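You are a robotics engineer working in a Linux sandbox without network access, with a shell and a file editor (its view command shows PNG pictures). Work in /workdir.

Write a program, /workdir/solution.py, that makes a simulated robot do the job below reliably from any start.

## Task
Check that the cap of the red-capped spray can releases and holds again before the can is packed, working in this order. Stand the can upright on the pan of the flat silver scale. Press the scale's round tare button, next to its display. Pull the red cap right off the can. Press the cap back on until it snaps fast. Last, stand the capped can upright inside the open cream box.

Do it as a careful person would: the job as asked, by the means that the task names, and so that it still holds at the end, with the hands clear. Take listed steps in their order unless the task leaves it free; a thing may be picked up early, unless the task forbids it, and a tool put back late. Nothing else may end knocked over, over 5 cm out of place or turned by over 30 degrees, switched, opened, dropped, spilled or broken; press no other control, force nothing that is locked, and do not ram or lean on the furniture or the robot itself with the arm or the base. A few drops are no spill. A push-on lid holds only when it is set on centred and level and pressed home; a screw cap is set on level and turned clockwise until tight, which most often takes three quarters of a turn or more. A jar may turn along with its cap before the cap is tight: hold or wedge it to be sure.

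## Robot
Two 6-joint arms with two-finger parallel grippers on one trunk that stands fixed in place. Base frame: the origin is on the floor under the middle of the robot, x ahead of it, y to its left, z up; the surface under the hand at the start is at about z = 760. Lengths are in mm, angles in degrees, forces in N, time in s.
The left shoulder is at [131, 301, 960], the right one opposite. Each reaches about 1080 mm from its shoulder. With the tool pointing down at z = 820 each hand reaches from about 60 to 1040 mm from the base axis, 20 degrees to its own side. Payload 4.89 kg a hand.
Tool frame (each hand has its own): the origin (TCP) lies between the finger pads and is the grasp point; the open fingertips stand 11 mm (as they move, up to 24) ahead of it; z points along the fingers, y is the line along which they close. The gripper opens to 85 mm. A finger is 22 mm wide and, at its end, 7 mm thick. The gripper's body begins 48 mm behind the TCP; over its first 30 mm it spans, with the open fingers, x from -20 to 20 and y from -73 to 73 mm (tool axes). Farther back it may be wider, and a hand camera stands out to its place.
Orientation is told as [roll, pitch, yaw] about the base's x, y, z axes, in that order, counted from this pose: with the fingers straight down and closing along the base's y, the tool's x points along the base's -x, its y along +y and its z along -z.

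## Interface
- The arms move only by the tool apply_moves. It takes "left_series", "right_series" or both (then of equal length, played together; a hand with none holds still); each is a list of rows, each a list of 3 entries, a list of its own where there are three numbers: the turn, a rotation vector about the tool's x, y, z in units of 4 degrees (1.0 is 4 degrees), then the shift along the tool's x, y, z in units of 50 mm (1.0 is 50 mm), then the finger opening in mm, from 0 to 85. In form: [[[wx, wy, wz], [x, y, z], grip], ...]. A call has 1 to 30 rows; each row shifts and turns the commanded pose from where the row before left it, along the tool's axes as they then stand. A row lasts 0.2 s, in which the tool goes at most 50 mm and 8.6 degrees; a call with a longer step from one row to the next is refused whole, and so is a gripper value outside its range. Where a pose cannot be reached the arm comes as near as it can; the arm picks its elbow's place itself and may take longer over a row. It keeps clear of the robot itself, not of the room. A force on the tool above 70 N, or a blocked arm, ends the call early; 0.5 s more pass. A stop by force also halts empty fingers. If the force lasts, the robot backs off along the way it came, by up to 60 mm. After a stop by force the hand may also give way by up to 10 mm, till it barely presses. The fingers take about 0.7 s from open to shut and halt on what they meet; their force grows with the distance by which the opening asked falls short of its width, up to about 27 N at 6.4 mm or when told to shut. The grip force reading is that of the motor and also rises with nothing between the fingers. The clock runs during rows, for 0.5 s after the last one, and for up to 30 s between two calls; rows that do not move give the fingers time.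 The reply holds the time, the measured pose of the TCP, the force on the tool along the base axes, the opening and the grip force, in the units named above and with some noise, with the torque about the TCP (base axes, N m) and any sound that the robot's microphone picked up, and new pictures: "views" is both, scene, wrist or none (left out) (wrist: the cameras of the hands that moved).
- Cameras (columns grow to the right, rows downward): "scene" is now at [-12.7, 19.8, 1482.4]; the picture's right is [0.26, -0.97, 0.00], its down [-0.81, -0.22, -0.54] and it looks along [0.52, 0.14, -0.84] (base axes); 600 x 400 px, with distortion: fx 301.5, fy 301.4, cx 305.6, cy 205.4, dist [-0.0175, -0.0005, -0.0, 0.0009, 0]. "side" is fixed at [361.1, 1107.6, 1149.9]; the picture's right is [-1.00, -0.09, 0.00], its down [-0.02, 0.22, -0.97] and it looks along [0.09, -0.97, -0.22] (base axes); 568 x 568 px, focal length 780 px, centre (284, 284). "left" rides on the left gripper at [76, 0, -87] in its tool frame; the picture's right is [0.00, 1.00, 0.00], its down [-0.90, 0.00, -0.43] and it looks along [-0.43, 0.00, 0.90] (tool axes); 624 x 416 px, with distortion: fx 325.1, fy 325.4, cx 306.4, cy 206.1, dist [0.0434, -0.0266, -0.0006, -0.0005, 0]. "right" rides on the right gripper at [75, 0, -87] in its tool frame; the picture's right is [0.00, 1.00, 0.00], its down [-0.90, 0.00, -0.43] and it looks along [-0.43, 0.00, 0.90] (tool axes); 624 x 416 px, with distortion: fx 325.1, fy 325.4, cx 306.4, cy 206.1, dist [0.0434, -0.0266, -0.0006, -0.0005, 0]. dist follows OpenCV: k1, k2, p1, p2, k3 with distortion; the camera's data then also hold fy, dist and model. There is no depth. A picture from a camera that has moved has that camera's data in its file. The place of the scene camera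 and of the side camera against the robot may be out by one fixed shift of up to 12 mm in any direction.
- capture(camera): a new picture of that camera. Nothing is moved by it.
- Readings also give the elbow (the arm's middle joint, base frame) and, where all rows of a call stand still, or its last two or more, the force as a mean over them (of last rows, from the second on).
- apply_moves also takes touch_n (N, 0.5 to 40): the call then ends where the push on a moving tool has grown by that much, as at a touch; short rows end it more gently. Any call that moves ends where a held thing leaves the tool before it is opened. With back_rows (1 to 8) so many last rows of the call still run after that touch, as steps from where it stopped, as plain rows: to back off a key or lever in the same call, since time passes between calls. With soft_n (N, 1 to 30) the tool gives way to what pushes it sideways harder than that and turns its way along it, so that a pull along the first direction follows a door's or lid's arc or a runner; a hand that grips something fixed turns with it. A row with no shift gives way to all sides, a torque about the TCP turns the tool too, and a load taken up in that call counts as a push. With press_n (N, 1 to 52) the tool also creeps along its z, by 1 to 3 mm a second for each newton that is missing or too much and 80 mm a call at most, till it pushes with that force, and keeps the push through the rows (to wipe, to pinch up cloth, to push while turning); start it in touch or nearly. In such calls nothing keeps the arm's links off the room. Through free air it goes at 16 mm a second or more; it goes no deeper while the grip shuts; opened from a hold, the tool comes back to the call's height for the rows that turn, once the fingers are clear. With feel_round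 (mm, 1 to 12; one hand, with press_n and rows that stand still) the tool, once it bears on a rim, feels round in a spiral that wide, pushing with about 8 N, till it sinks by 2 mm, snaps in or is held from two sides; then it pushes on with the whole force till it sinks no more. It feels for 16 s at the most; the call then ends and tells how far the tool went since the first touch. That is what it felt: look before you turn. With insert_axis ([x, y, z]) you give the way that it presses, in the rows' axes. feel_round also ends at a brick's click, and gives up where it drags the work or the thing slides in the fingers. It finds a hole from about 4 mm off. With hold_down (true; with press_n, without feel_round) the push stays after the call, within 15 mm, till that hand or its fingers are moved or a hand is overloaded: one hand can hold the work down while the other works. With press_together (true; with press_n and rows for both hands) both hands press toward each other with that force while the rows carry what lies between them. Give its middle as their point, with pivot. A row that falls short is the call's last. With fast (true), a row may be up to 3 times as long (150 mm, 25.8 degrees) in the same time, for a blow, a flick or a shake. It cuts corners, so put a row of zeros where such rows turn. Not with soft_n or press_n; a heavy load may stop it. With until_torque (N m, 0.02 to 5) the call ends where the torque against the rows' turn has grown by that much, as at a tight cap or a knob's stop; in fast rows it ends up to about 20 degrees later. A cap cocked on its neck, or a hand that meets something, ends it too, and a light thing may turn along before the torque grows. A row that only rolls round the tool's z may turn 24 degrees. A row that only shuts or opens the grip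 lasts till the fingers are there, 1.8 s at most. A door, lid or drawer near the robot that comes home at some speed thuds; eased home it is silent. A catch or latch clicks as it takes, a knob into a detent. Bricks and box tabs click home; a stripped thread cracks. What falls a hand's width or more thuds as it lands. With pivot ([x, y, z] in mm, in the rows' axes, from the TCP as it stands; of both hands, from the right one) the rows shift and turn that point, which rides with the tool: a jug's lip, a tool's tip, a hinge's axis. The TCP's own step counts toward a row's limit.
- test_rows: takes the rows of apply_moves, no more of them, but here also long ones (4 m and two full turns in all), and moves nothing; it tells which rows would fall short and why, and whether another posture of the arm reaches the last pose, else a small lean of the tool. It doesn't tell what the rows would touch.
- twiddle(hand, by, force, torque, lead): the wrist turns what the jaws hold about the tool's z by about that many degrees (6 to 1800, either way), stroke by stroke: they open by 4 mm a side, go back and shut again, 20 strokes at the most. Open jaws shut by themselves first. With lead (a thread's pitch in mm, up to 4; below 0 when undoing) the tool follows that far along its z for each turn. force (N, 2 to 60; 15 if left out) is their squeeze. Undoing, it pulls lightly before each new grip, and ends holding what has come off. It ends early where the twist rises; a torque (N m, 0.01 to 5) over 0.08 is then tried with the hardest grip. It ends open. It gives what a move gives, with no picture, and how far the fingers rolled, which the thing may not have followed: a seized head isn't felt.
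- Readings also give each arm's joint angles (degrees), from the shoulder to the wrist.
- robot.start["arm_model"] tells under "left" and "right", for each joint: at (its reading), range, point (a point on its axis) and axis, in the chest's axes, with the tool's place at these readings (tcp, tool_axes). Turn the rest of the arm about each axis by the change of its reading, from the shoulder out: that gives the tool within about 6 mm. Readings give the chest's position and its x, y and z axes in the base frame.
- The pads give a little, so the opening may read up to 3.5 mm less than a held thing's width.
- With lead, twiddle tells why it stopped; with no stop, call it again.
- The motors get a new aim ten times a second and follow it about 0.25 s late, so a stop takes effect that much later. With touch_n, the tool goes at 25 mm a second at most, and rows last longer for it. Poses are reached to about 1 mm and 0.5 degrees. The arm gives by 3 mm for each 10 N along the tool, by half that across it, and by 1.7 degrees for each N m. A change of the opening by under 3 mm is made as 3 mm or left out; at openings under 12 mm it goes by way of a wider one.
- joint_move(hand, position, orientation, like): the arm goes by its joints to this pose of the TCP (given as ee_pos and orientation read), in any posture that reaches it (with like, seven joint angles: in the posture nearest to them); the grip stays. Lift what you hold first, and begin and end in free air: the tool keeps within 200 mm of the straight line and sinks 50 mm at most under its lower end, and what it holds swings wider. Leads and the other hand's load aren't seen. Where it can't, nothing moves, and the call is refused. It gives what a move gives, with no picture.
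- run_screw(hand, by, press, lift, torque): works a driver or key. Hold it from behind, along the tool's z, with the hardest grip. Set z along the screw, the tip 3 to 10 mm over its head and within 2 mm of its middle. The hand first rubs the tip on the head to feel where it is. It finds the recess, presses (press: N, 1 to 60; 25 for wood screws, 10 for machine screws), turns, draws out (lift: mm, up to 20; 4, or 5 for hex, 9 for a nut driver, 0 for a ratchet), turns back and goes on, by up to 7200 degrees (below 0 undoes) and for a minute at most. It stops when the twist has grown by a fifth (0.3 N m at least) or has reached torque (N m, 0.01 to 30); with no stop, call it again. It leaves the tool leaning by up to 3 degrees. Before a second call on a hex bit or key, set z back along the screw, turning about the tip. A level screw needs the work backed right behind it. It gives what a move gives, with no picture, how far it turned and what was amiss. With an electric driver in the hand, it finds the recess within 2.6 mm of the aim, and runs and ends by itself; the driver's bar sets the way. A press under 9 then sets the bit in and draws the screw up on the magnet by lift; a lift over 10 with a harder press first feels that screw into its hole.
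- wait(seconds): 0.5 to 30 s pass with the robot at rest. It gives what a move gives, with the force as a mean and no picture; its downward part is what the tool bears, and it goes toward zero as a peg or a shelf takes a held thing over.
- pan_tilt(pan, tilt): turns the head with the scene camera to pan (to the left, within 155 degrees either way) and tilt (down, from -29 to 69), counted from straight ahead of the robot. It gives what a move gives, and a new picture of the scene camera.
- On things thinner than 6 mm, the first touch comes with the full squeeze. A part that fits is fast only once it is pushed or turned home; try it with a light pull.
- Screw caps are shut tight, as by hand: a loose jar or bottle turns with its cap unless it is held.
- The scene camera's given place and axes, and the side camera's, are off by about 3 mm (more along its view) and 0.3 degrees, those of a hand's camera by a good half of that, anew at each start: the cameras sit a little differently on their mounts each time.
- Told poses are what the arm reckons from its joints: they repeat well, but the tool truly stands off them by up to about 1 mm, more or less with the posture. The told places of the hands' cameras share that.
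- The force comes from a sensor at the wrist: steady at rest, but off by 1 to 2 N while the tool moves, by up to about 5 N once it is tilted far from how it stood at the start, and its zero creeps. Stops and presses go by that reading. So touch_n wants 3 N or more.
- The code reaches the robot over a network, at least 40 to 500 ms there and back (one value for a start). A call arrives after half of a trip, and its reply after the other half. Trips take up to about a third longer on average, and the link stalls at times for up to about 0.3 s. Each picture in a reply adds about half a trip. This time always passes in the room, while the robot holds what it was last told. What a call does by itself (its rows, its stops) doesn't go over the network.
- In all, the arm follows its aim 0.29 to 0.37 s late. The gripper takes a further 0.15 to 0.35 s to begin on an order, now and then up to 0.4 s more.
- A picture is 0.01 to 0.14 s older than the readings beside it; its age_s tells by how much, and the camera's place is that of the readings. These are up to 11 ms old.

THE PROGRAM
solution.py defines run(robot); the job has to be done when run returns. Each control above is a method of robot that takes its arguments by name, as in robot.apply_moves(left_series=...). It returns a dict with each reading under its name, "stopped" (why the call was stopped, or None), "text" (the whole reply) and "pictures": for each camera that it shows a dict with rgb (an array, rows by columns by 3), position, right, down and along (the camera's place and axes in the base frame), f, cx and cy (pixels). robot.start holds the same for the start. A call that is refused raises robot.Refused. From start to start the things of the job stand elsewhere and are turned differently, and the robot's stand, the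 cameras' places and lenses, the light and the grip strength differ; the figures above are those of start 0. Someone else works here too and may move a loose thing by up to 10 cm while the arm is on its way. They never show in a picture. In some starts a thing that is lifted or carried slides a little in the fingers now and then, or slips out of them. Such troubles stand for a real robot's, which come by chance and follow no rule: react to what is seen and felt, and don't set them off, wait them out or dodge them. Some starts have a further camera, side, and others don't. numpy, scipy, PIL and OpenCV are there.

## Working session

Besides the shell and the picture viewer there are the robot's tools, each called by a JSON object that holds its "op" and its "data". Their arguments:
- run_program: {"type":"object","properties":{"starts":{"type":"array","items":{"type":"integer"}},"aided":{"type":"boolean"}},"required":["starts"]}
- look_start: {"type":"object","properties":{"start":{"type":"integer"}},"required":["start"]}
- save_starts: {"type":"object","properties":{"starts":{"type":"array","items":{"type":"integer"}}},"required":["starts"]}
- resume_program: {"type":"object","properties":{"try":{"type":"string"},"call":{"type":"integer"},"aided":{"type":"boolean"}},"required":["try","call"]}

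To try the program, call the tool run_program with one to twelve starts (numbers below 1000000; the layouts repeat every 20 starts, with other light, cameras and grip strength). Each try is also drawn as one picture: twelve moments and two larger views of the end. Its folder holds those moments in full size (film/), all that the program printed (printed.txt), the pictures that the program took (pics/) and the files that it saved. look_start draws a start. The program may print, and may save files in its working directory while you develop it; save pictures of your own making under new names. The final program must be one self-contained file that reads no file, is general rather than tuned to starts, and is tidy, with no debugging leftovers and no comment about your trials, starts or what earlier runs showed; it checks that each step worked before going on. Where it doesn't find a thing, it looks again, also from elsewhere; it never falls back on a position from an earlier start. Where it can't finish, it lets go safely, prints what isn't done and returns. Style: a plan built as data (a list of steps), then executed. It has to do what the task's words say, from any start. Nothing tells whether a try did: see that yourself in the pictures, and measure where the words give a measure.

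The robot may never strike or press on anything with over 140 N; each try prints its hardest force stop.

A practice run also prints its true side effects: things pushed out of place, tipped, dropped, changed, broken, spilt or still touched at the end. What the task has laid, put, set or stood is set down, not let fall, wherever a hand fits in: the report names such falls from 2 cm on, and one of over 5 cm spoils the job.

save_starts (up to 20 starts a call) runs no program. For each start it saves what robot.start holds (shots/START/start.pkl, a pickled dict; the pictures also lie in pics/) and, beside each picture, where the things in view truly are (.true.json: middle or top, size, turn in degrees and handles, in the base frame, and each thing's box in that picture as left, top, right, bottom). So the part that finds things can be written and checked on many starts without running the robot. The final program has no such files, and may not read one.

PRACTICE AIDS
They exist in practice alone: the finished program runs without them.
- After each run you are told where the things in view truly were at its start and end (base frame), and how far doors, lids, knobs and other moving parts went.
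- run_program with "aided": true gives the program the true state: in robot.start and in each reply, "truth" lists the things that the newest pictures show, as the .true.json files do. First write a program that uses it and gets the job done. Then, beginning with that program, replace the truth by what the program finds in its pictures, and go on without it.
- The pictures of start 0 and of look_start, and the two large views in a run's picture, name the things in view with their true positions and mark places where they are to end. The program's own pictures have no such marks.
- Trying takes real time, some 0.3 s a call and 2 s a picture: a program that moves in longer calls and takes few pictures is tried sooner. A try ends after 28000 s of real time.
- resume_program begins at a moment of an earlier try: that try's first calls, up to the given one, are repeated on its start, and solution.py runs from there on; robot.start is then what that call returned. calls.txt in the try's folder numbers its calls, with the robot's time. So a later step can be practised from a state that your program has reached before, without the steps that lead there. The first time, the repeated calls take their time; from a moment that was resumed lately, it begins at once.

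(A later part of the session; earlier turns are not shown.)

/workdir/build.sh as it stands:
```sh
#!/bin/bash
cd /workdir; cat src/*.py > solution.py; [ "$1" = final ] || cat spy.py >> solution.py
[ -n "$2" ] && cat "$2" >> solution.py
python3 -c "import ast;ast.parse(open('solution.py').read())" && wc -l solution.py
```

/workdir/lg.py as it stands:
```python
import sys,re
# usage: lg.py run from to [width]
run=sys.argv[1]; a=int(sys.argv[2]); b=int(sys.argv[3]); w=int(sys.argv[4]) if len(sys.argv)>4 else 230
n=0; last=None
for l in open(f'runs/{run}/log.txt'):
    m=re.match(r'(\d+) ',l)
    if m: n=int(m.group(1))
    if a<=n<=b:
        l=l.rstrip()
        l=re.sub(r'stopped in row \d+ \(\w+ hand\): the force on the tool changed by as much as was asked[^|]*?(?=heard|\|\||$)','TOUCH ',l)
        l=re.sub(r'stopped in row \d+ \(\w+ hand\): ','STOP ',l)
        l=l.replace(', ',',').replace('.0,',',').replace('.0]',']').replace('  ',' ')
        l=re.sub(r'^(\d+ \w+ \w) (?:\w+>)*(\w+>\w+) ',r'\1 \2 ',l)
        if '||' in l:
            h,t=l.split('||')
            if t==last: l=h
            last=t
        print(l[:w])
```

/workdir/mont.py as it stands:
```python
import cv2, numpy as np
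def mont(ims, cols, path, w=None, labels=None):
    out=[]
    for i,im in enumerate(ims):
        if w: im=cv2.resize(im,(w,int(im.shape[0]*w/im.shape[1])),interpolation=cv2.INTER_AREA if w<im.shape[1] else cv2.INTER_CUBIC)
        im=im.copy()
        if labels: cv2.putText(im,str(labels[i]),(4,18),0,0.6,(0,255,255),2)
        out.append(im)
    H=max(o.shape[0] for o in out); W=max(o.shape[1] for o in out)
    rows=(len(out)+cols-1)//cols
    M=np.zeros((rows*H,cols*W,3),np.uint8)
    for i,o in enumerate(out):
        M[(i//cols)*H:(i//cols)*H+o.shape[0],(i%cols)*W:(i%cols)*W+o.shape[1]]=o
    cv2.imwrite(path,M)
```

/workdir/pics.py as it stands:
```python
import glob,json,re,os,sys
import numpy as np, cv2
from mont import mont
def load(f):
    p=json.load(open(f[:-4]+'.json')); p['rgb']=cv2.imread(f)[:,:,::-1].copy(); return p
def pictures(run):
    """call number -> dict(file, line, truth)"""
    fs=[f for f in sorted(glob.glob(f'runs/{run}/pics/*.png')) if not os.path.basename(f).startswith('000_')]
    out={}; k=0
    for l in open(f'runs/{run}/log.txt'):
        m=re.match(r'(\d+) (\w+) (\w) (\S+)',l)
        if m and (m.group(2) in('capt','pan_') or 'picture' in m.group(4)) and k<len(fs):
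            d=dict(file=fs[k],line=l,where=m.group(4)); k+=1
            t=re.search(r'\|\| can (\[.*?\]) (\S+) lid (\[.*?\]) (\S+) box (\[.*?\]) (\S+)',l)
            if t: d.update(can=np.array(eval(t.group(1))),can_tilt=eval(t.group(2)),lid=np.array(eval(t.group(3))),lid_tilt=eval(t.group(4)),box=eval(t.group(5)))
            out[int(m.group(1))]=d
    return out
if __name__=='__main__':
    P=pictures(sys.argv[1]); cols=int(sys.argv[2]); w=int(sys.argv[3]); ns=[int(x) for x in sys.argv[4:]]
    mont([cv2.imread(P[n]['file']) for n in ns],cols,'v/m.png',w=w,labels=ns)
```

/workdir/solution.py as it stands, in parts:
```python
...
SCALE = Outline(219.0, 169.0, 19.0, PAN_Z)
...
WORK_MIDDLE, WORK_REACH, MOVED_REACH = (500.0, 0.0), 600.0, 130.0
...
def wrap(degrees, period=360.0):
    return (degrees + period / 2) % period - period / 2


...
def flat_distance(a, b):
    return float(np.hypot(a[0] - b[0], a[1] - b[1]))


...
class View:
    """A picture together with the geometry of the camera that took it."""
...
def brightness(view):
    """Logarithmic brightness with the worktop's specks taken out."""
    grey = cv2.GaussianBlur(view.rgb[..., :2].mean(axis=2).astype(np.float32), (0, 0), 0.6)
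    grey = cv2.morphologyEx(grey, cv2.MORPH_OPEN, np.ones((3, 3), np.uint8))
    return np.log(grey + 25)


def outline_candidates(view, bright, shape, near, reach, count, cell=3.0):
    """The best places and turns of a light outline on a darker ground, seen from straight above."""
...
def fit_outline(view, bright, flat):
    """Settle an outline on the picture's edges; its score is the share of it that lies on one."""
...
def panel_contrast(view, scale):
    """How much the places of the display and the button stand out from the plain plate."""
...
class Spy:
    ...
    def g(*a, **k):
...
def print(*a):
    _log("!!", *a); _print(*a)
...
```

```bash
cd /workdir && python3 lg.py 025_start27 33 61 170; echo; python3 lg.py 025_start0 33 56 190; echo; python3 lg.py 025_start6 10 32 170
```

```text
33 appl l fetch>lift t57 [427.6,-49.5,977.9] [0,0.1,-51.8] F [0.3,0.2,-3.5] g 66.0 38.5 || can [429,-50,909] 0 lid [429,-50,981] 0 box [523,-299] 83.0
34 appl l check_load>picture t58 [427.7,-49.5,977.8] [0,0.1,-51.8] F [0.3,0.1,-3.4] g 66.0 39.1 || can [429,-50,908] 0 lid [429,-50,981] 0 box [523,-299] 83.0
   = refine_can xy Can[427.4,-49.2,975.8] ax[0,-0,1] [[0.94,0]]
!! FAULT off [-56,-73,0]
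35 appl l hold_over>hold_at t62 [459.4,199.8,977.3] [-0.3,-0.1,8.9] F [-0.1,-0.4,-2.9] g 66.0 38.0 || can [461,200,908] 0 lid [461,200,980] 0 box [523,-299] 83.0
36 appl l check_load>picture t64 [459.4,199.7,977.3] [-0.3,-0.1,8.9] F [0,-0.2,-3] g 66.0 38.9 
   = refine_can xy Can[459,199.7,973] ax[-0,0,1] [[0.91,0]]
37 appl l hold_over>hold_at t68 [472.4,260.2,977.5] [0.2,0,90.3] F [-0.1,-0.2,-2.9] g 66.0 38.4 || can [472,262,908] 0 lid [472,262,980] 0 box [523,-299] 83.0
38 appl l check_load>picture t70 [472.4,260.1,977.4] [0.2,0,90.3] F [-0.1,-0.2,-2.9] g 66.0 39.1 
   = refine_can xy Can[472.4,259.7,974.3] ax[0,0,1] [[0.81,0]]
39 appl l hold_over>hold_at t77 [473.8,263.7,977.6] [0.1,-0.2,-56] F [0.3,0.1,-2.9] g 66.0 38.6 || can [475,263,908] 0 lid [475,263,981] 0 box [523,-299] 83.0
40 appl l hold_over>hold_at t83 [476.3,266.9,977.3] [0.1,0.1,-173.9] F [0.2,0,-3] g 66.0 38.9 || can [475,267,908] 0 lid [475,267,980] 0 box [523,-299] 83.0
41 appl l check_load>picture t84 [476.3,266.8,977.3] [0.1,0.1,-173.9] F [0.2,-0.2,-3] g 66.0 38.6 
   = refine_can xy Can[476.7,266.8,978.6] ax[-0,0,1] [[0.89,0]]
42 appl l hold_over>hold_at t86 [437.9,267.1,975.1] [0.1,0.1,-174.4] F [0.3,0.1,-3.1] g 66.0 39.3 || can [437,267,906] 0 lid [437,267,978] 0 box [523,-299] 83.0
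43 appl l check_load>picture t87 [437.1,267,975] [0.1,0.1,-174.4] F [0.4,0.1,-2.8] g 66.0 39.0 || can [436,267,906] 0 lid [436,267,978] 0 box [523,-299] 83.0
   = refine_can xy Can[437.5,267,976.5] ax[-0,0,1] [[0.89,0]]
44 appl l set_down>hold_at t90 [487,268.2,936.5] [-0.3,0,-174] F [0.1,0,-2.9] g 66.0 38.4 || can [486,269,867] 0 lid [486,269,940] 0 box [523,-299] 83.0
45 appl l set_down>hold_at t93 [487.2,268.4,928.2] [0.2,0,-174] F [0.2,0.2,-2.7] g 66.0 38.6 TOUCH || can [486,268,859] 0 lid [486,269,931] 0 box [523,-299] 83.0
46 appl l check_load>picture t94 [487.3,268.4,928.3] [0.2,0,-174] F [0.2,0.1,-2.8] g 66.0 39.0 
   = refine_can xy Can[487.7,268.5,929.8] ax[-0,0,1] [[0.9,0]]
47 appl l set_down>set_fingers t95 [487.3,268.4,928.3] [0.2,0,-173.5] F [0,0.1,0.4] g 85.2 0.0 || can [486,268,859] 0 lid [486,268,931] 0 box [523,-299] 83.0
48 appl l set_down>withdraw t97 [486.6,268.5,1029.6] [-0.3,0,-174] F [-0.2,0.2,0] g 85.2 0.1 
49 test l can_travel>can_reach t-1 None None F None g None None 
50 appl l look_at>travel t102 [443.5,348.2,1080.1] [0,-0.3,-19.6] F [0.1,-0.2,0.2] g 85.2 0.0 
51 appl l look_at>picture t104 [443.6,348.1,1080] [0,-0.3,-19.7] F [0.2,-0.2,0] g 85.2 0.0 
52 appl l look_at>travel t105 [401.8,234.4,1080.2] [0,0.2,-19.7] F [0,0.4,0] g 85.2 0.1 
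53 appl l look_at>picture t106 [401.9,234.6,1080.3] [-0.3,0.1,-19.7] F [0.1,0.3,0] g 85.2 0.0 
   = find_can Can[484.7,269.2,924.9] ax[-0.01,0.01,1] [[0.96,0.64],[0.95,0.74]]
   = refine_can xy Can[483.8,269.5,931] ax[0,0,1] [[0.88,0.63],[0.89,0.71]]
54 appl l press_tare>travel t115 [588.4,326.7,1029.3] [0.1,-0.3,177.3] F [-0.2,-0.1,0.4] g 0.0 28.6 
55 appl l press_tare>travel t117 [589.8,327.4,852] [-0.4,0.2,176.7] F [0,0.2,0.3] g 0.0 28.3 
56 appl l press_tare>picture t118 [589.8,327.5,852] [-0.4,0.2,176.7] F [-0.1,0.3,0.4] g 0.0 28.0 
   = find_button None
57 appl l travel>withdraw t120 [588,327,1029.8] [0.2,0.1,176.7] F [0.3,0,-0.2] g 0.0 28.4 
58 appl l look_at_scale>travel t127 [590.8,293,1030] [0,0,-37.5] F [-0.3,0,-0.1] g 85.2 0.1 
59 appl l look_at_scale>travel t131 [591.8,271.2,1030.2] [-0.2,0,-173.1] F [0.2,0.3,0.2] g 85.2 0.1 
60 appl l look_at_scale>picture t132 [591.8,271.2,1030.1] [-0.2,0,-173] F [0.3,0.2,0] g 85.2 0.0 
   = find_scale None
!! press the tare button: the scale is not where it was seen
61 wait l regroup t135 [591.8,271.2,1030.1] [-0.2,0,-173] F [0.3,0.4,0.2] g 85.2 0.1 
Traceback (most recent call last):
 File "solution.py",line 1575,in run
  try: _run(Spy(robot))
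     ~~~~^^^^^^^^^^^^
 File "solution.py",line 1513,in run
  if not carry_out(job,step):
      ~~~~~~~~~^^^^^^^^^^^
 File "solution.py",line 1503,in carry_out
  step.action(job)
  ~~~~~~~~~~~^^^^^
 File "solution.py",line 1368,in press_tare
  if not self.on_pan():
      ~~~~~~~~~~~^^
 File "solution.py",line 1002,in on_pan
  and flat_distance(self.can.foot,self.scale.point(PAN_AT)) < 35)
                   ^^^^^^^^^^^^^^^^
AttributeError: 'NoneType' object has no attribute 'point'


33 appl l confirm_can>picture t100 [309.1,281.7,910.5] [0.3,5.1,-28.9] F [0.3,-0.1,0.1] g 85.2 0.1 || can [307,282,841] 0 lid [307,282,913] 0 box [571,-222] 172.0
   = refine_can xy Can[305,284.8,913] ax[0,0,1] [[0.85,0.4]]
34 appl l take>set_fingers t103 [308.9,281.7,910.7] [0.2,5,-28.9] F [-0.2,-1.1,2.8] g 66.0 27.0 || can [307,283,841] 0 lid [307,283,913] 0 box [571,-222] 172.0
35 appl l take>picture t104 [308.9,281.7,910.7] [0.2,5,-28.9] F [-0.3,-1.2,2.6] g 66.0 26.9 
   = refine_can xy Can[309.4,281.4,889.7] ax[-0,-0,1] [[0.47,0]]
36 appl l fetch>lift t107 [310.2,282.1,977.4] [0,5.1,-29.3] F [0.1,-0.6,-3.4] g 66.0 26.7 || can [308,283,908] 1 lid [309,283,980] 1 box [571,-222] 172.0
37 appl l check_load>picture t109 [310.2,282,977.5] [0,5.1,-29.3] F [0.1,-0.6,-3.5] g 66.0 27.1 
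   = refine_can xy Can[310.7,281.7,955] ax[0,-0,1] [[0.48,0]]
!! FAULT off [-55,22,0]
38 appl l hold_over>hold_at t112 [457.5,345.7,978.5] [-0.2,5,7.7] F [0.6,-0.5,-2.9] g 66.0 27.0 || can [456,345,909] 1 lid [455,346,981] 1 box [571,-222] 172.0
39 appl l check_load>picture t114 [457.4,345.7,978.5] [-0.2,5,7.7] F [0.2,-0.6,-2.7] g 66.0 26.7 || can [455,345,909] 1 lid [455,346,981] 1 box [571,-222] 172.0
   = refine_can xy Can[458,345.8,956.8] ax[-0,0,1] [[0.5,0]]
40 appl l hold_over>hold_at t117 [513.1,319.7,1002.2] [0.2,5.2,-0.6] F [0.1,-0.3,-3] g 66.0 26.6 || can [511,320,933] 0 lid [511,320,1005] 0 box [571,-222] 172.0
41 appl l check_load>picture t118 [513.1,319.8,1002.2] [0.2,5.1,-0.5] F [0.2,-0.3,-3.1] g 66.0 26.7 
   = refine_can xy Can[513.7,319.9,980.1] ax[0,-0,1] [[0.49,0]]
42 appl l set_down>hold_at t121 [512.9,320.6,964.3] [0.2,5.1,-0.5] F [0.3,-0.2,-2.7] g 66.0 26.4 || can [511,321,895] 0 lid [511,321,967] 0 box [571,-222] 172.0
43 appl l set_down>hold_at t126 [512.2,320.4,937.2] [-0.3,5,-0.6] F [0.6,-0.3,-2.9] g 66.0 26.4 || can [510,320,867] 1 lid [510,321,940] 1 box [571,-222] 172.0
44 appl l set_down>hold_at t128 [512.9,321,987.1] [0.2,5,-0.5] F [0.5,-0.2,-3.3] g 66.0 26.5 || can [511,321,917] 0 lid [511,321,990] 0 box [571,-222] 172.0
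!! stand the can on the scale's pan: the can did not come to rest where it should
45 wait l regroup t131 [513,321,987] [0.2,5,-0.5] F [0.6,-0.1,-3.3] g 66.0 27.1 || can [511,321,917] 0 lid [511,321,989] 0 box [571,-222] 172.0
46 appl l stand_on_pan>hold_at t132 [512.4,321.8,1003.3] [-0.3,4.9,-0.6] F [0.6,-0.4,-3.3] g 66.0 27.0 || can [511,321,934] 1 lid [510,322,1006] 1 box [571,-222] 172.0
47 appl l hold_over>hold_at t134 [514,320.7,1002] [0.2,5.1,-0.5] F [0.3,-0.6,-3] g 66.0 26.6 || can [512,321,932] 0 lid [512,321,1005] 0 box [571,-222] 172.0
48 appl l check_load>picture t135 [513.9,320.6,1002.1] [0.2,5.1,-0.5] F [0.4,-0.4,-3] g 66.0 26.7 || can [512,321,933] 0 lid [512,321,1005] 0 box [571,-222] 172.0
   = refine_can xy Can[514.5,320.7,979.5] ax[0,-0,1] [[0.49,0]]
49 appl l set_down>hold_at t138 [512.9,320.7,965] [0.2,5,-0.5] F [0.3,-0.3,-2.8] g 66.0 26.9 || can [511,321,895] 0 lid [511,321,967] 0 box [571,-222] 172.0
50 appl l set_down>hold_at t143 [512,320.3,937.4] [-0.3,4.9,-0.6] F [0.7,0.1,-2.5] g 66.0 26.9 || can [510,320,868] 1 lid [510,321,940] 1 box [571,-222] 172.0
51 appl l set_down>hold_at t145 [512.9,320.8,987.7] [0.2,5.1,-0.5] F [0.6,-0.3,-3.2] g 66.0 26.5 || can [511,321,918] 0 lid [511,321,990] 0 box [571,-222] 172.0
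!! stand the can on the scale's pan: the can did not come to rest where it should
52 wait l regroup t148 [512.9,320.7,987.6] [0.2,5,-0.5] F [0.6,-0.3,-3.1] g 66.0 27.1 
53 appl l stand_on_pan>hold_at t150 [512.3,321.7,1002.8] [-0.3,4.9,-0.6] F [0.6,-0.3,-3.4] g 66.0 26.7 || can [511,321,933] 1 lid [510,322,1005] 1 box [571,-222] 172.0
54 appl l hold_over>hold_at t151 [512.6,320.4,1002.7] [0.2,5.1,-0.5] F [0.6,-0.4,-3.4] g 66.0 26.3 || can [511,321,933] 0 lid [511,321,1005] 0 box [571,-222] 172.0
55 appl l check_load>picture t153 [512.6,320.3,1002.7] [0.2,5.1,-0.5] F [0.5,-0.4,-3.5] g 66.0 26.1 
   = refine_can xy Can[513.2,320.4,984] ax[0,-0,1] [[0.51,0]]
56 appl l set_down>hold_at t156 [513.6,320.9,961.3] [0.2,5.1,-0.5] F [0.7,-0.4,-2.5] g 66.0 26.4 || can [512,321,892] 0 lid [512,321,964] 0 box [571,-222] 172.0

10 test l can_travel>can_reach t-1 None None F None g None None || can [350,-168,841] 0 lid [350,-168,913] 0 box [545,-383] -29.0
!! FAULT off [34,77,0]
11 test l can_travel>can_reach t-1 None None F None g None None 
12 appl l grasp>travel t22 [387,-91.1,1030.2] [0,-0.2,-57.7] F [-0.6,-0.4,0.1] g 85.0 0.1 
13 appl l grasp>travel t23 [386.7,-92.6,985.6] [-0.2,0,-57.2] F [0.2,-1,0.1] g 85.0 0.0 
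14 appl l confirm_can>picture t25 [386.6,-92.6,985.7] [-0.2,-0.1,-57.2] F [0.2,-0.8,0] g 85.0 0.1 
   = refine_can xy Can[349.7,-170.3,913] ax[0,0,1] [[0.66,0.7]]
!! stand the can on the scale's pan: the can is not where it was seen
15 appl l regroup>withdraw t26 [387.6,-91.6,1030.3] [0.2,0.1,-57.7] F [0.1,-1.1,-1] g 85.0 0.2 
16 wait l regroup t29 [387.5,-91.7,1030] [0.2,0.2,-57.7] F [-0.1,-1.1,-0.3] g 85.0 0.0 
17 appl l look_at_scale>travel t31 [464.2,222.3,1030.4] [0,-0.2,0.4] F [-0.3,-1.1,-0.4] g 85.0 0.0 
18 appl l look_at_scale>picture t33 [464.3,221.9,1030.3] [0.1,-0.2,0.3] F [0,-0.7,-0.1] g 85.0 0.1 
   = find_scale None
!! stand the can on the scale's pan: the scale is not where it was seen
19 wait l regroup t36 [464.3,222,1030.3] [0.1,-0.2,0.3] F [-0.2,-0.9,-0.1] g 85.0 0.1 
20 appl l park>travel t38 [430.7,549.9,1149.6] [-0.3,0,0.2] F [-0.6,-1.7,-0.1] g 85.0 0.0 
21 pan_ l stand_on_pan>survey t39 [430.8,549.8,1149.6] [-0.1,0.1,0.2] F [-1.1,-1.4,-0.2] g 85.0 0.0 
   = find_scale Flat(545.5,212.3,-0.2 s1.00)
22 appl l look_at_scale>travel t43 [457.3,212.3,1029.4] [0.2,0.3,-0.2] F [-0.2,0.2,-0.1] g 85.0 0.1 
23 appl l look_at_scale>picture t45 [458.4,212.3,1030.1] [-0.1,0.2,-0.3] F [-0.1,0,-0.2] g 85.0 0.1 
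   = find_scale Flat(551.9,222.3,-0.0 s1.00)
24 test l can_travel>can_reach t-1 None None F None g None None 
25 appl l look_at>travel t48 [394.1,7.4,1078.8] [0.3,0,-57.3] F [-0.3,-0.5,-0.2] g 85.0 0.1 
26 appl l look_at>picture t49 [394.1,7.3,1078.8] [0.2,-0.1,-57.3] F [-0.5,-0.2,-0.3] g 85.0 0.1 
27 appl l look_at>travel t50 [292.9,-57,1079.9] [0,0.2,-57.8] F [0.2,0.1,0.3] g 85.0 0.0 
28 appl l look_at>picture t52 [293.4,-56.6,1080.1] [-0.2,0.2,-57.8] F [0.6,-0.6,0.2] g 85.0 0.0 
   = find_can Can[351.9,-166.9,914.7] ax[-0.01,0.02,1] [[0.93,0.82],[0.54,0.85]]
   = find_can Can[351.8,-166.6,915.8] ax[-0.01,0.01,1] [[0.95,0.83]]
29 test l can_travel>can_reach t-1 None None F None g None None 
30 appl l look_at>travel t56 [372,-71.3,1080] [0,0.1,-63.4] F [-0.4,-0.7,-0.5] g 85.0 0.2 
31 appl l look_at>picture t58 [371.5,-71.3,1080] [0.2,0,-63.3] F [0.1,-1,-0.2] g 85.0 0.1 
32 appl l look_at>travel t59 [263.4,-124.4,1080.2] [0.4,0,-63.3] F [0.1,-0.6,-0.4] g 85.0 0.1 
```

```bash
cd /workdir && python3 - <<'EOF'
from pics import *
ims=[];lab=[]
for r,ns in (('025_start0',(35,39)),('025_start6',(18,26)),('025_start27',(36,60))):
    P=pictures(r)
    for n in ns: ims.append(cv2.imread(P[n]['file'])); lab.append(f'{r[4:]}:{n}')
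mont(ims,2,'v/m.png',w=560,labels=lab)
EOF
python3 lg.py 025_start0 8 33 150
```

```text
8 appl l look_at>travel t27 [382.6,325.9,1080.3] [-0.1,0.3,52.3] F [0.1,-0.5,-0.2] g 85.2 0.1 || can [307,282,841] 0 lid [307,282,913] 0 box [571,-222
9 appl l look_at>travel t32 [369.1,370.4,1080.4] [-0.1,-0.1,-171.5] F [0.3,-0.3,0] g 85.2 0.1 
10 appl l look_at>picture t34 [369.1,370.4,1080.5] [0,-0.1,-171.4] F [0.5,-0.4,-0.1] g 85.2 0.2 
   = find_can Can[311.7,282.7,915.2] ax[0.01,0.01,1] [[0.95,0.78],[0.95,0.72]]
   = refine_can xy Can[309.7,281.7,913] ax[0,0,1] [[0.94,0.74],[0.89,0.73]]
11 test l can_travel>can_reach t-1 None None F None g None None 
!! FAULT off [-0,52,0]
12 test l can_travel>can_reach t-1 None None F None g None None 
13 appl l grasp>travel t45 [309.6,333.1,1031] [-0.1,9.8,-19.4] F [0.3,-0.3,-0.5] g 85.2 0.1 
14 appl l grasp>travel t46 [309,332.8,984.9] [-0.2,9.9,-18.8] F [0.3,-0.9,0.2] g 85.2 0.0 
15 appl l confirm_can>picture t48 [308.9,332.8,984.9] [-0.1,9.9,-18.8] F [0.3,-0.9,-0.1] g 85.2 0.1 
   = refine_can xy Can[304.2,284.3,913] ax[0,0,1] [[0.86,0.54]]
!! stand the can on the scale's pan: the can is not where it was seen
16 appl l regroup>withdraw t50 [309.7,334.3,1030.2] [0,10.2,-19.2] F [0.3,-0.5,-0.6] g 85.2 0.0 
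17 wait l regroup t52 [309.9,334.1,1029.9] [0,10.3,-19.2] F [0.4,-0.5,-0.6] g 85.2 0.1 
18 appl l look_at_scale>travel t54 [410,322,1029.5] [0,0.4,-0.5] F [0.4,0,0.1] g 85.2 0.0 
19 appl l look_at_scale>picture t56 [409.9,322.1,1029.6] [0,0.2,-0.6] F [0.5,0.1,-0.1] g 85.2 0.0 
   = find_scale Flat(495.4,321.9,-0.4 s0.98)
20 test l can_travel>can_reach t-1 None None F None g None None 
21 appl l look_at>travel t63 [399,289.5,1080.4] [0.1,0.2,-168.9] F [0.5,0.2,-0.1] g 85.2 0.1 
22 appl l look_at>picture t64 [398.9,289.5,1080.4] [0.1,0.2,-168.8] F [0.3,0.2,-0.1] g 85.2 0.1 
23 appl l look_at>travel t71 [385.8,359.6,1080.4] [-0.2,0.1,46.9] F [0.2,-0.3,0.2] g 85.2 0.1 
24 appl l look_at>travel t76 [376.4,407.1,1080] [0.2,0.1,-169.3] F [0.6,-0.2,-0.1] g 85.2 0.0 
25 appl l look_at>picture t78 [376.4,407.1,1080] [0.2,0.1,-169.5] F [0.6,-0.1,-0.1] g 85.2 0.0 
   = find_can Can[311.2,282.4,914.3] ax[0.01,0.01,1] [[0.81,0.8],[0.95,0.76]]
   = refine_can xy Can[309.3,281.3,913] ax[0,0,1] [[0.78,0.78],[0.9,0.77]]
26 test l can_travel>can_reach t-1 None None F None g None None 
27 test l can_travel>can_reach t-1 None None F None g None None 
28 appl l grasp>travel t90 [311.5,284.6,1031.6] [0.3,5,-21.9] F [0.5,0,0.1] g 85.2 0.2 
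29 appl l grasp>travel t91 [309.2,280.9,1030.4] [0,5.3,-29] F [0.1,0.5,0.3] g 85.2 0.0 
30 appl l grasp>travel t92 [309.6,280.7,984.5] [-0.1,4.8,-29] F [0.2,0,0.5] g 85.2 0.0 
31 appl l confirm_can>picture t94 [309.5,280.8,984.6] [-0.1,4.7,-29] F [0.3,0.1,0.6] g 85.2 0.0 
   = refine_can xy Can[304.7,285.1,913] ax[0,0,1] [[0.94,0.31]]
32 appl l fetch>grasp t98 [309.1,281.7,910.4] [0.3,5.1,-28.9] F [0.1,0,0] g 85.2 0.0 
33 appl l confirm_can>picture t100 [309.1,281.7,910.5] [0.3,5.1,-28.9] F [0.3,-0.1,0.1] g 85.2 0.1 
   = refine_can xy Can[305,284.8,913] ax[0,0,1] [[0.85,0.4]]
```

View /workdir/v/m.png

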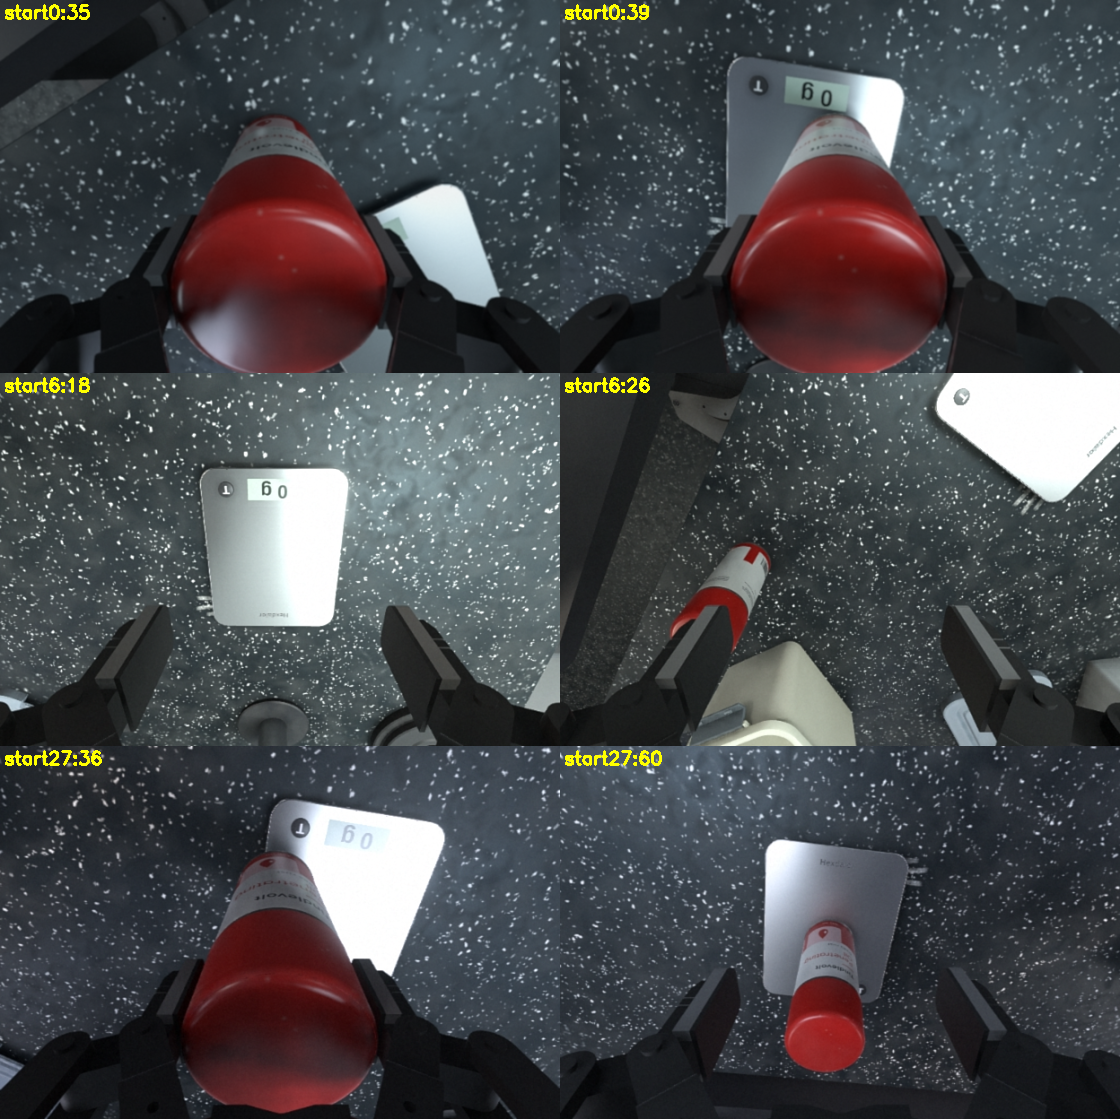

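```bash
cd /workdir && ./build.sh final && cat > t_pan.py <<'EOF'
import sys, re, glob, numpy as np, cv2, pickle
from solution import *
from pics import pictures, load
rows=[]
for d in sorted(sum([glob.glob(f'runs/{a}*') for a in sys.argv[1:]],[])):
    run=d[5:]; P=pictures(run)
    for n,p in P.items():
        if 'look_at_scale' in p['where'] or p['where'].endswith('survey') and n<3:
            v=View(load(p['file'])); b=brightness(v)
            near,reach=((540,270),130) if 'look' in p['where'] else (WORK_MIDDLE,WORK_REACH)
            fits=sorted((fit_outline(v,b,g) for g in outline_candidates(v,b,SCALE,near,reach,4)),key=lambda f:-f.score)
            f=fits[0]; f=f._replace(yaw=wrap(f.yaw,180))
            print(run,n,p['where'][-14:],np.round([f.x,f.y,f.yaw],1).tolist(),'s%.2f next %.2f'%(f.score,max([g.score for g in fits if flat_distance(g.middle,f.middle)>15]+[0])),'panel %.2f flipped %.2f'%(panel_contrast(v,f),panel_contrast(v,f._replace(yaw=f.yaw+180))))
EOF
python3 t_pan.py 025 024 018
```

```text
1519 solution.py
018_start10 1 survey [507.4, 209.9, -0.1] s1.00 next 0.64 panel 1.85 flipped 0.03
018_start10 4 _scale>picture [498.8, 221.6, -0.1] s0.99 next 0.61 panel 0.94 flipped 0.09
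018_start10 29 _scale>picture [498.1, 221.6, 0.0] s0.98 next 0.57 panel 0.87 flipped 0.09
018_start11 1 survey [503.5, 317.4, 0.4] s1.00 next 0.65 panel 1.67 flipped 0.06
018_start11 4 _scale>picture [498.8, 320.2, -0.1] s1.00 next 0.60 panel 0.72 flipped 0.11
018_start11 27 _scale>picture [499.0, 320.3, -0.0] s0.99 next 0.58 panel 0.73 flipped 0.10
018_start4 1 survey [555.7, 315.5, -0.3] s1.00 next 0.65 panel 1.67 flipped 0.05
018_start4 4 _scale>picture [549.7, 319.8, 0.2] s1.00 next 0.60 panel 0.96 flipped 0.11
018_start4 27 _scale>picture [549.9, 319.9, 0.2] s0.98 next 0.58 panel 0.98 flipped 0.11
018_start8 1 survey [510.4, 221.8, 0.2] s0.98 next 0.64 panel 1.73 flipped 0.06
018_start8 4 _scale>picture [497.6, 219.3, -0.2] s0.99 next 0.59 panel 0.80 flipped 0.09
018_start8 27 _scale>picture [497.5, 219.3, -0.2] s1.00 next 0.59 panel 0.76 flipped 0.09
018_start9 1 survey [499.3, 221.0, 0.2] s1.00 next 0.69 panel 1.83 flipped 0.04
018_start9 4 _scale>picture [500.9, 220.4, -0.1] s1.00 next 0.59 panel 0.96 flipped 0.06
018_start9 27 _scale>picture [500.5, 220.4, -0.2] s1.00 next 0.62 panel 0.93 flipped 0.06
024_start20 1 survey [494.6, 313.1, -0.2] s0.88 next 0.65 panel 1.00 flipped 0.07
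024_start20 4 _scale>picture [498.5, 322.0, 0.2] s1.00 next 0.59 panel 0.98 flipped 0.05
024_start21 1 survey [493.4, 332.4, 0.3] s1.00 next 0.69 panel 1.74 flipped 0.00
024_start21 4 _scale>picture [500.2, 320.6, -0.1] s0.99 next 0.59 panel 0.77 flipped 0.08
024_start22 1 survey [501.8, 278.8, 0.2] s1.00 next 0.74 panel 1.69 flipped 0.01
024_start22 4 _scale>picture [497.5, 268.8, 0.1] s0.99 next 0.59 panel 0.76 flipped 0.02
024_start23 1 survey [500.3, 321.6, -0.1] s1.00 next 0.64 panel 1.56 flipped 0.03
024_start23 4 _scale>picture [499.1, 317.7, 0.1] s0.99 next 0.57 panel 0.71 flipped 0.10
024_start23 23 _scale>picture [498.7, 317.8, 0.0] s1.00 next 0.59 panel 0.71 flipped 0.09
024_start24 1 survey [556.0, 325.6, 0.3] s1.00 next 0.67 panel 1.67 flipped 0.01
024_start24 4 _scale>picture [549.1, 318.8, -0.0] s0.98 next 0.57 panel 1.00 flipped 0.08
024_start25 1 survey [560.2, 272.3, 0.2] s1.00 next 0.71 panel 1.75 flipped 0.06
024_start25 4 _scale>picture [547.0, 271.6, 0.0] s1.00 next 0.59 panel 0.94 flipped 0.08
024_start26 1 survey [549.2, 226.8, -0.0] s1.00 next 0.70 panel 1.66 flipped 0.04
024_start26 4 _scale>picture [551.6, 218.9, 0.1] s1.00 next 0.61 panel 0.88 flipped 0.07
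024_start27 1 survey [509.7, 269.6, -0.2] s1.00 next 0.64 panel 1.50 flipped 0.03
024_start27 4 _scale>picture [496.9, 270.2, -0.1] s0.76 next 0.56 panel 0.80 flipped 0.08
024_start28 1 survey [495.2, 215.7, 0.4] s1.00 next 0.63 panel 1.51 flipped 0.03
024_start28 4 _scale>picture [500.4, 223.8, 0.1] s1.00 next 0.61 panel 0.72 flipped 0.09
024_start29 1 survey [509.5, 213.9, -0.1] s1.00 next 0.62 panel 1.56 flipped 0.00
024_start29 4 _scale>picture [501.7, 219.2, 0.1] s0.94 next 0.56 panel 0.73 flipped 0.08
025_start0 1 survey [499.1, 323.9, -0.1] s0.82 next 0.64 panel 1.00 flipped 0.02
025_start0 4 _scale>picture [495.7, 321.7, -0.4] s0.98 next 0.60 panel 0.83 flipped 0.09
025_start0 19 _scale>picture [495.4, 321.9, -0.4] s0.98 next 0.59 panel 0.84 flipped 0.09
025_start2 1 survey [504.1, 269.6, -0.3] s0.99 next 0.66 panel 1.81 flipped 0.06
025_start2 4 _scale>picture [500.3, 269.6, -0.1] s0.99 next 0.56 panel 0.86 flipped 0.07
025_start2 18 _scale>picture [499.0, 269.6, -0.0] s0.99 next 0.57 panel 0.85 flipped 0.08
025_start27 1 survey [509.7, 269.6, -0.2] s1.00 next 0.65 panel 1.50 flipped 0.03
025_start27 4 _scale>picture [493.6, 270.0, 0.1] s0.76 next 0.59 panel 0.95 flipped 0.08
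025_start27 18 _scale>picture [496.9, 269.6, -0.1] s0.75 next 0.58 panel 0.77 flipped 0.10
025_start27 60 _scale>picture [501.6, 268.1, 0.1] s0.76 next 0.54 panel 0.00 flipped 0.07
025_start4 1 survey [555.7, 315.5, -0.3] s1.00 next 0.65 panel 1.66 flipped 0.05
025_start4 4 _scale>picture [549.8, 319.9, 0.1] s1.00 next 0.60 panel 0.97 flipped 0.11
025_start4 18 _scale>picture [549.5, 320.0, 0.1] s0.99 next 0.58 panel 0.94 flipped 0.10
025_start6 1 survey [544.4, 211.7, -0.1] s1.00 next 0.69 panel 1.65 flipped 0.06
025_start6 4 _scale>picture [552.2, 221.9, 0.0] s1.00 next 0.61 panel 0.78 flipped 0.00
025_start6 18 _scale>picture [552.0, 221.8, 0.1] s0.99 next 0.59 panel 0.37 flipped 0.02
025_start6 23 _scale>picture [552.0, 222.3, -0.0] s1.00 next 0.63 panel 0.68 flipped 0.01
025_start8 1 survey [510.4, 221.8, 0.2] s0.98 next 0.64 panel 1.72 flipped 0.06
025_start8 4 _scale>picture [497.8, 219.3, -0.1] s1.00 next 0.60 panel 0.79 flipped 0.09
025_start8 18 _scale>picture [497.3, 219.3, -0.1] s1.00 next 0.60 panel 0.79 flipped 0.09
```

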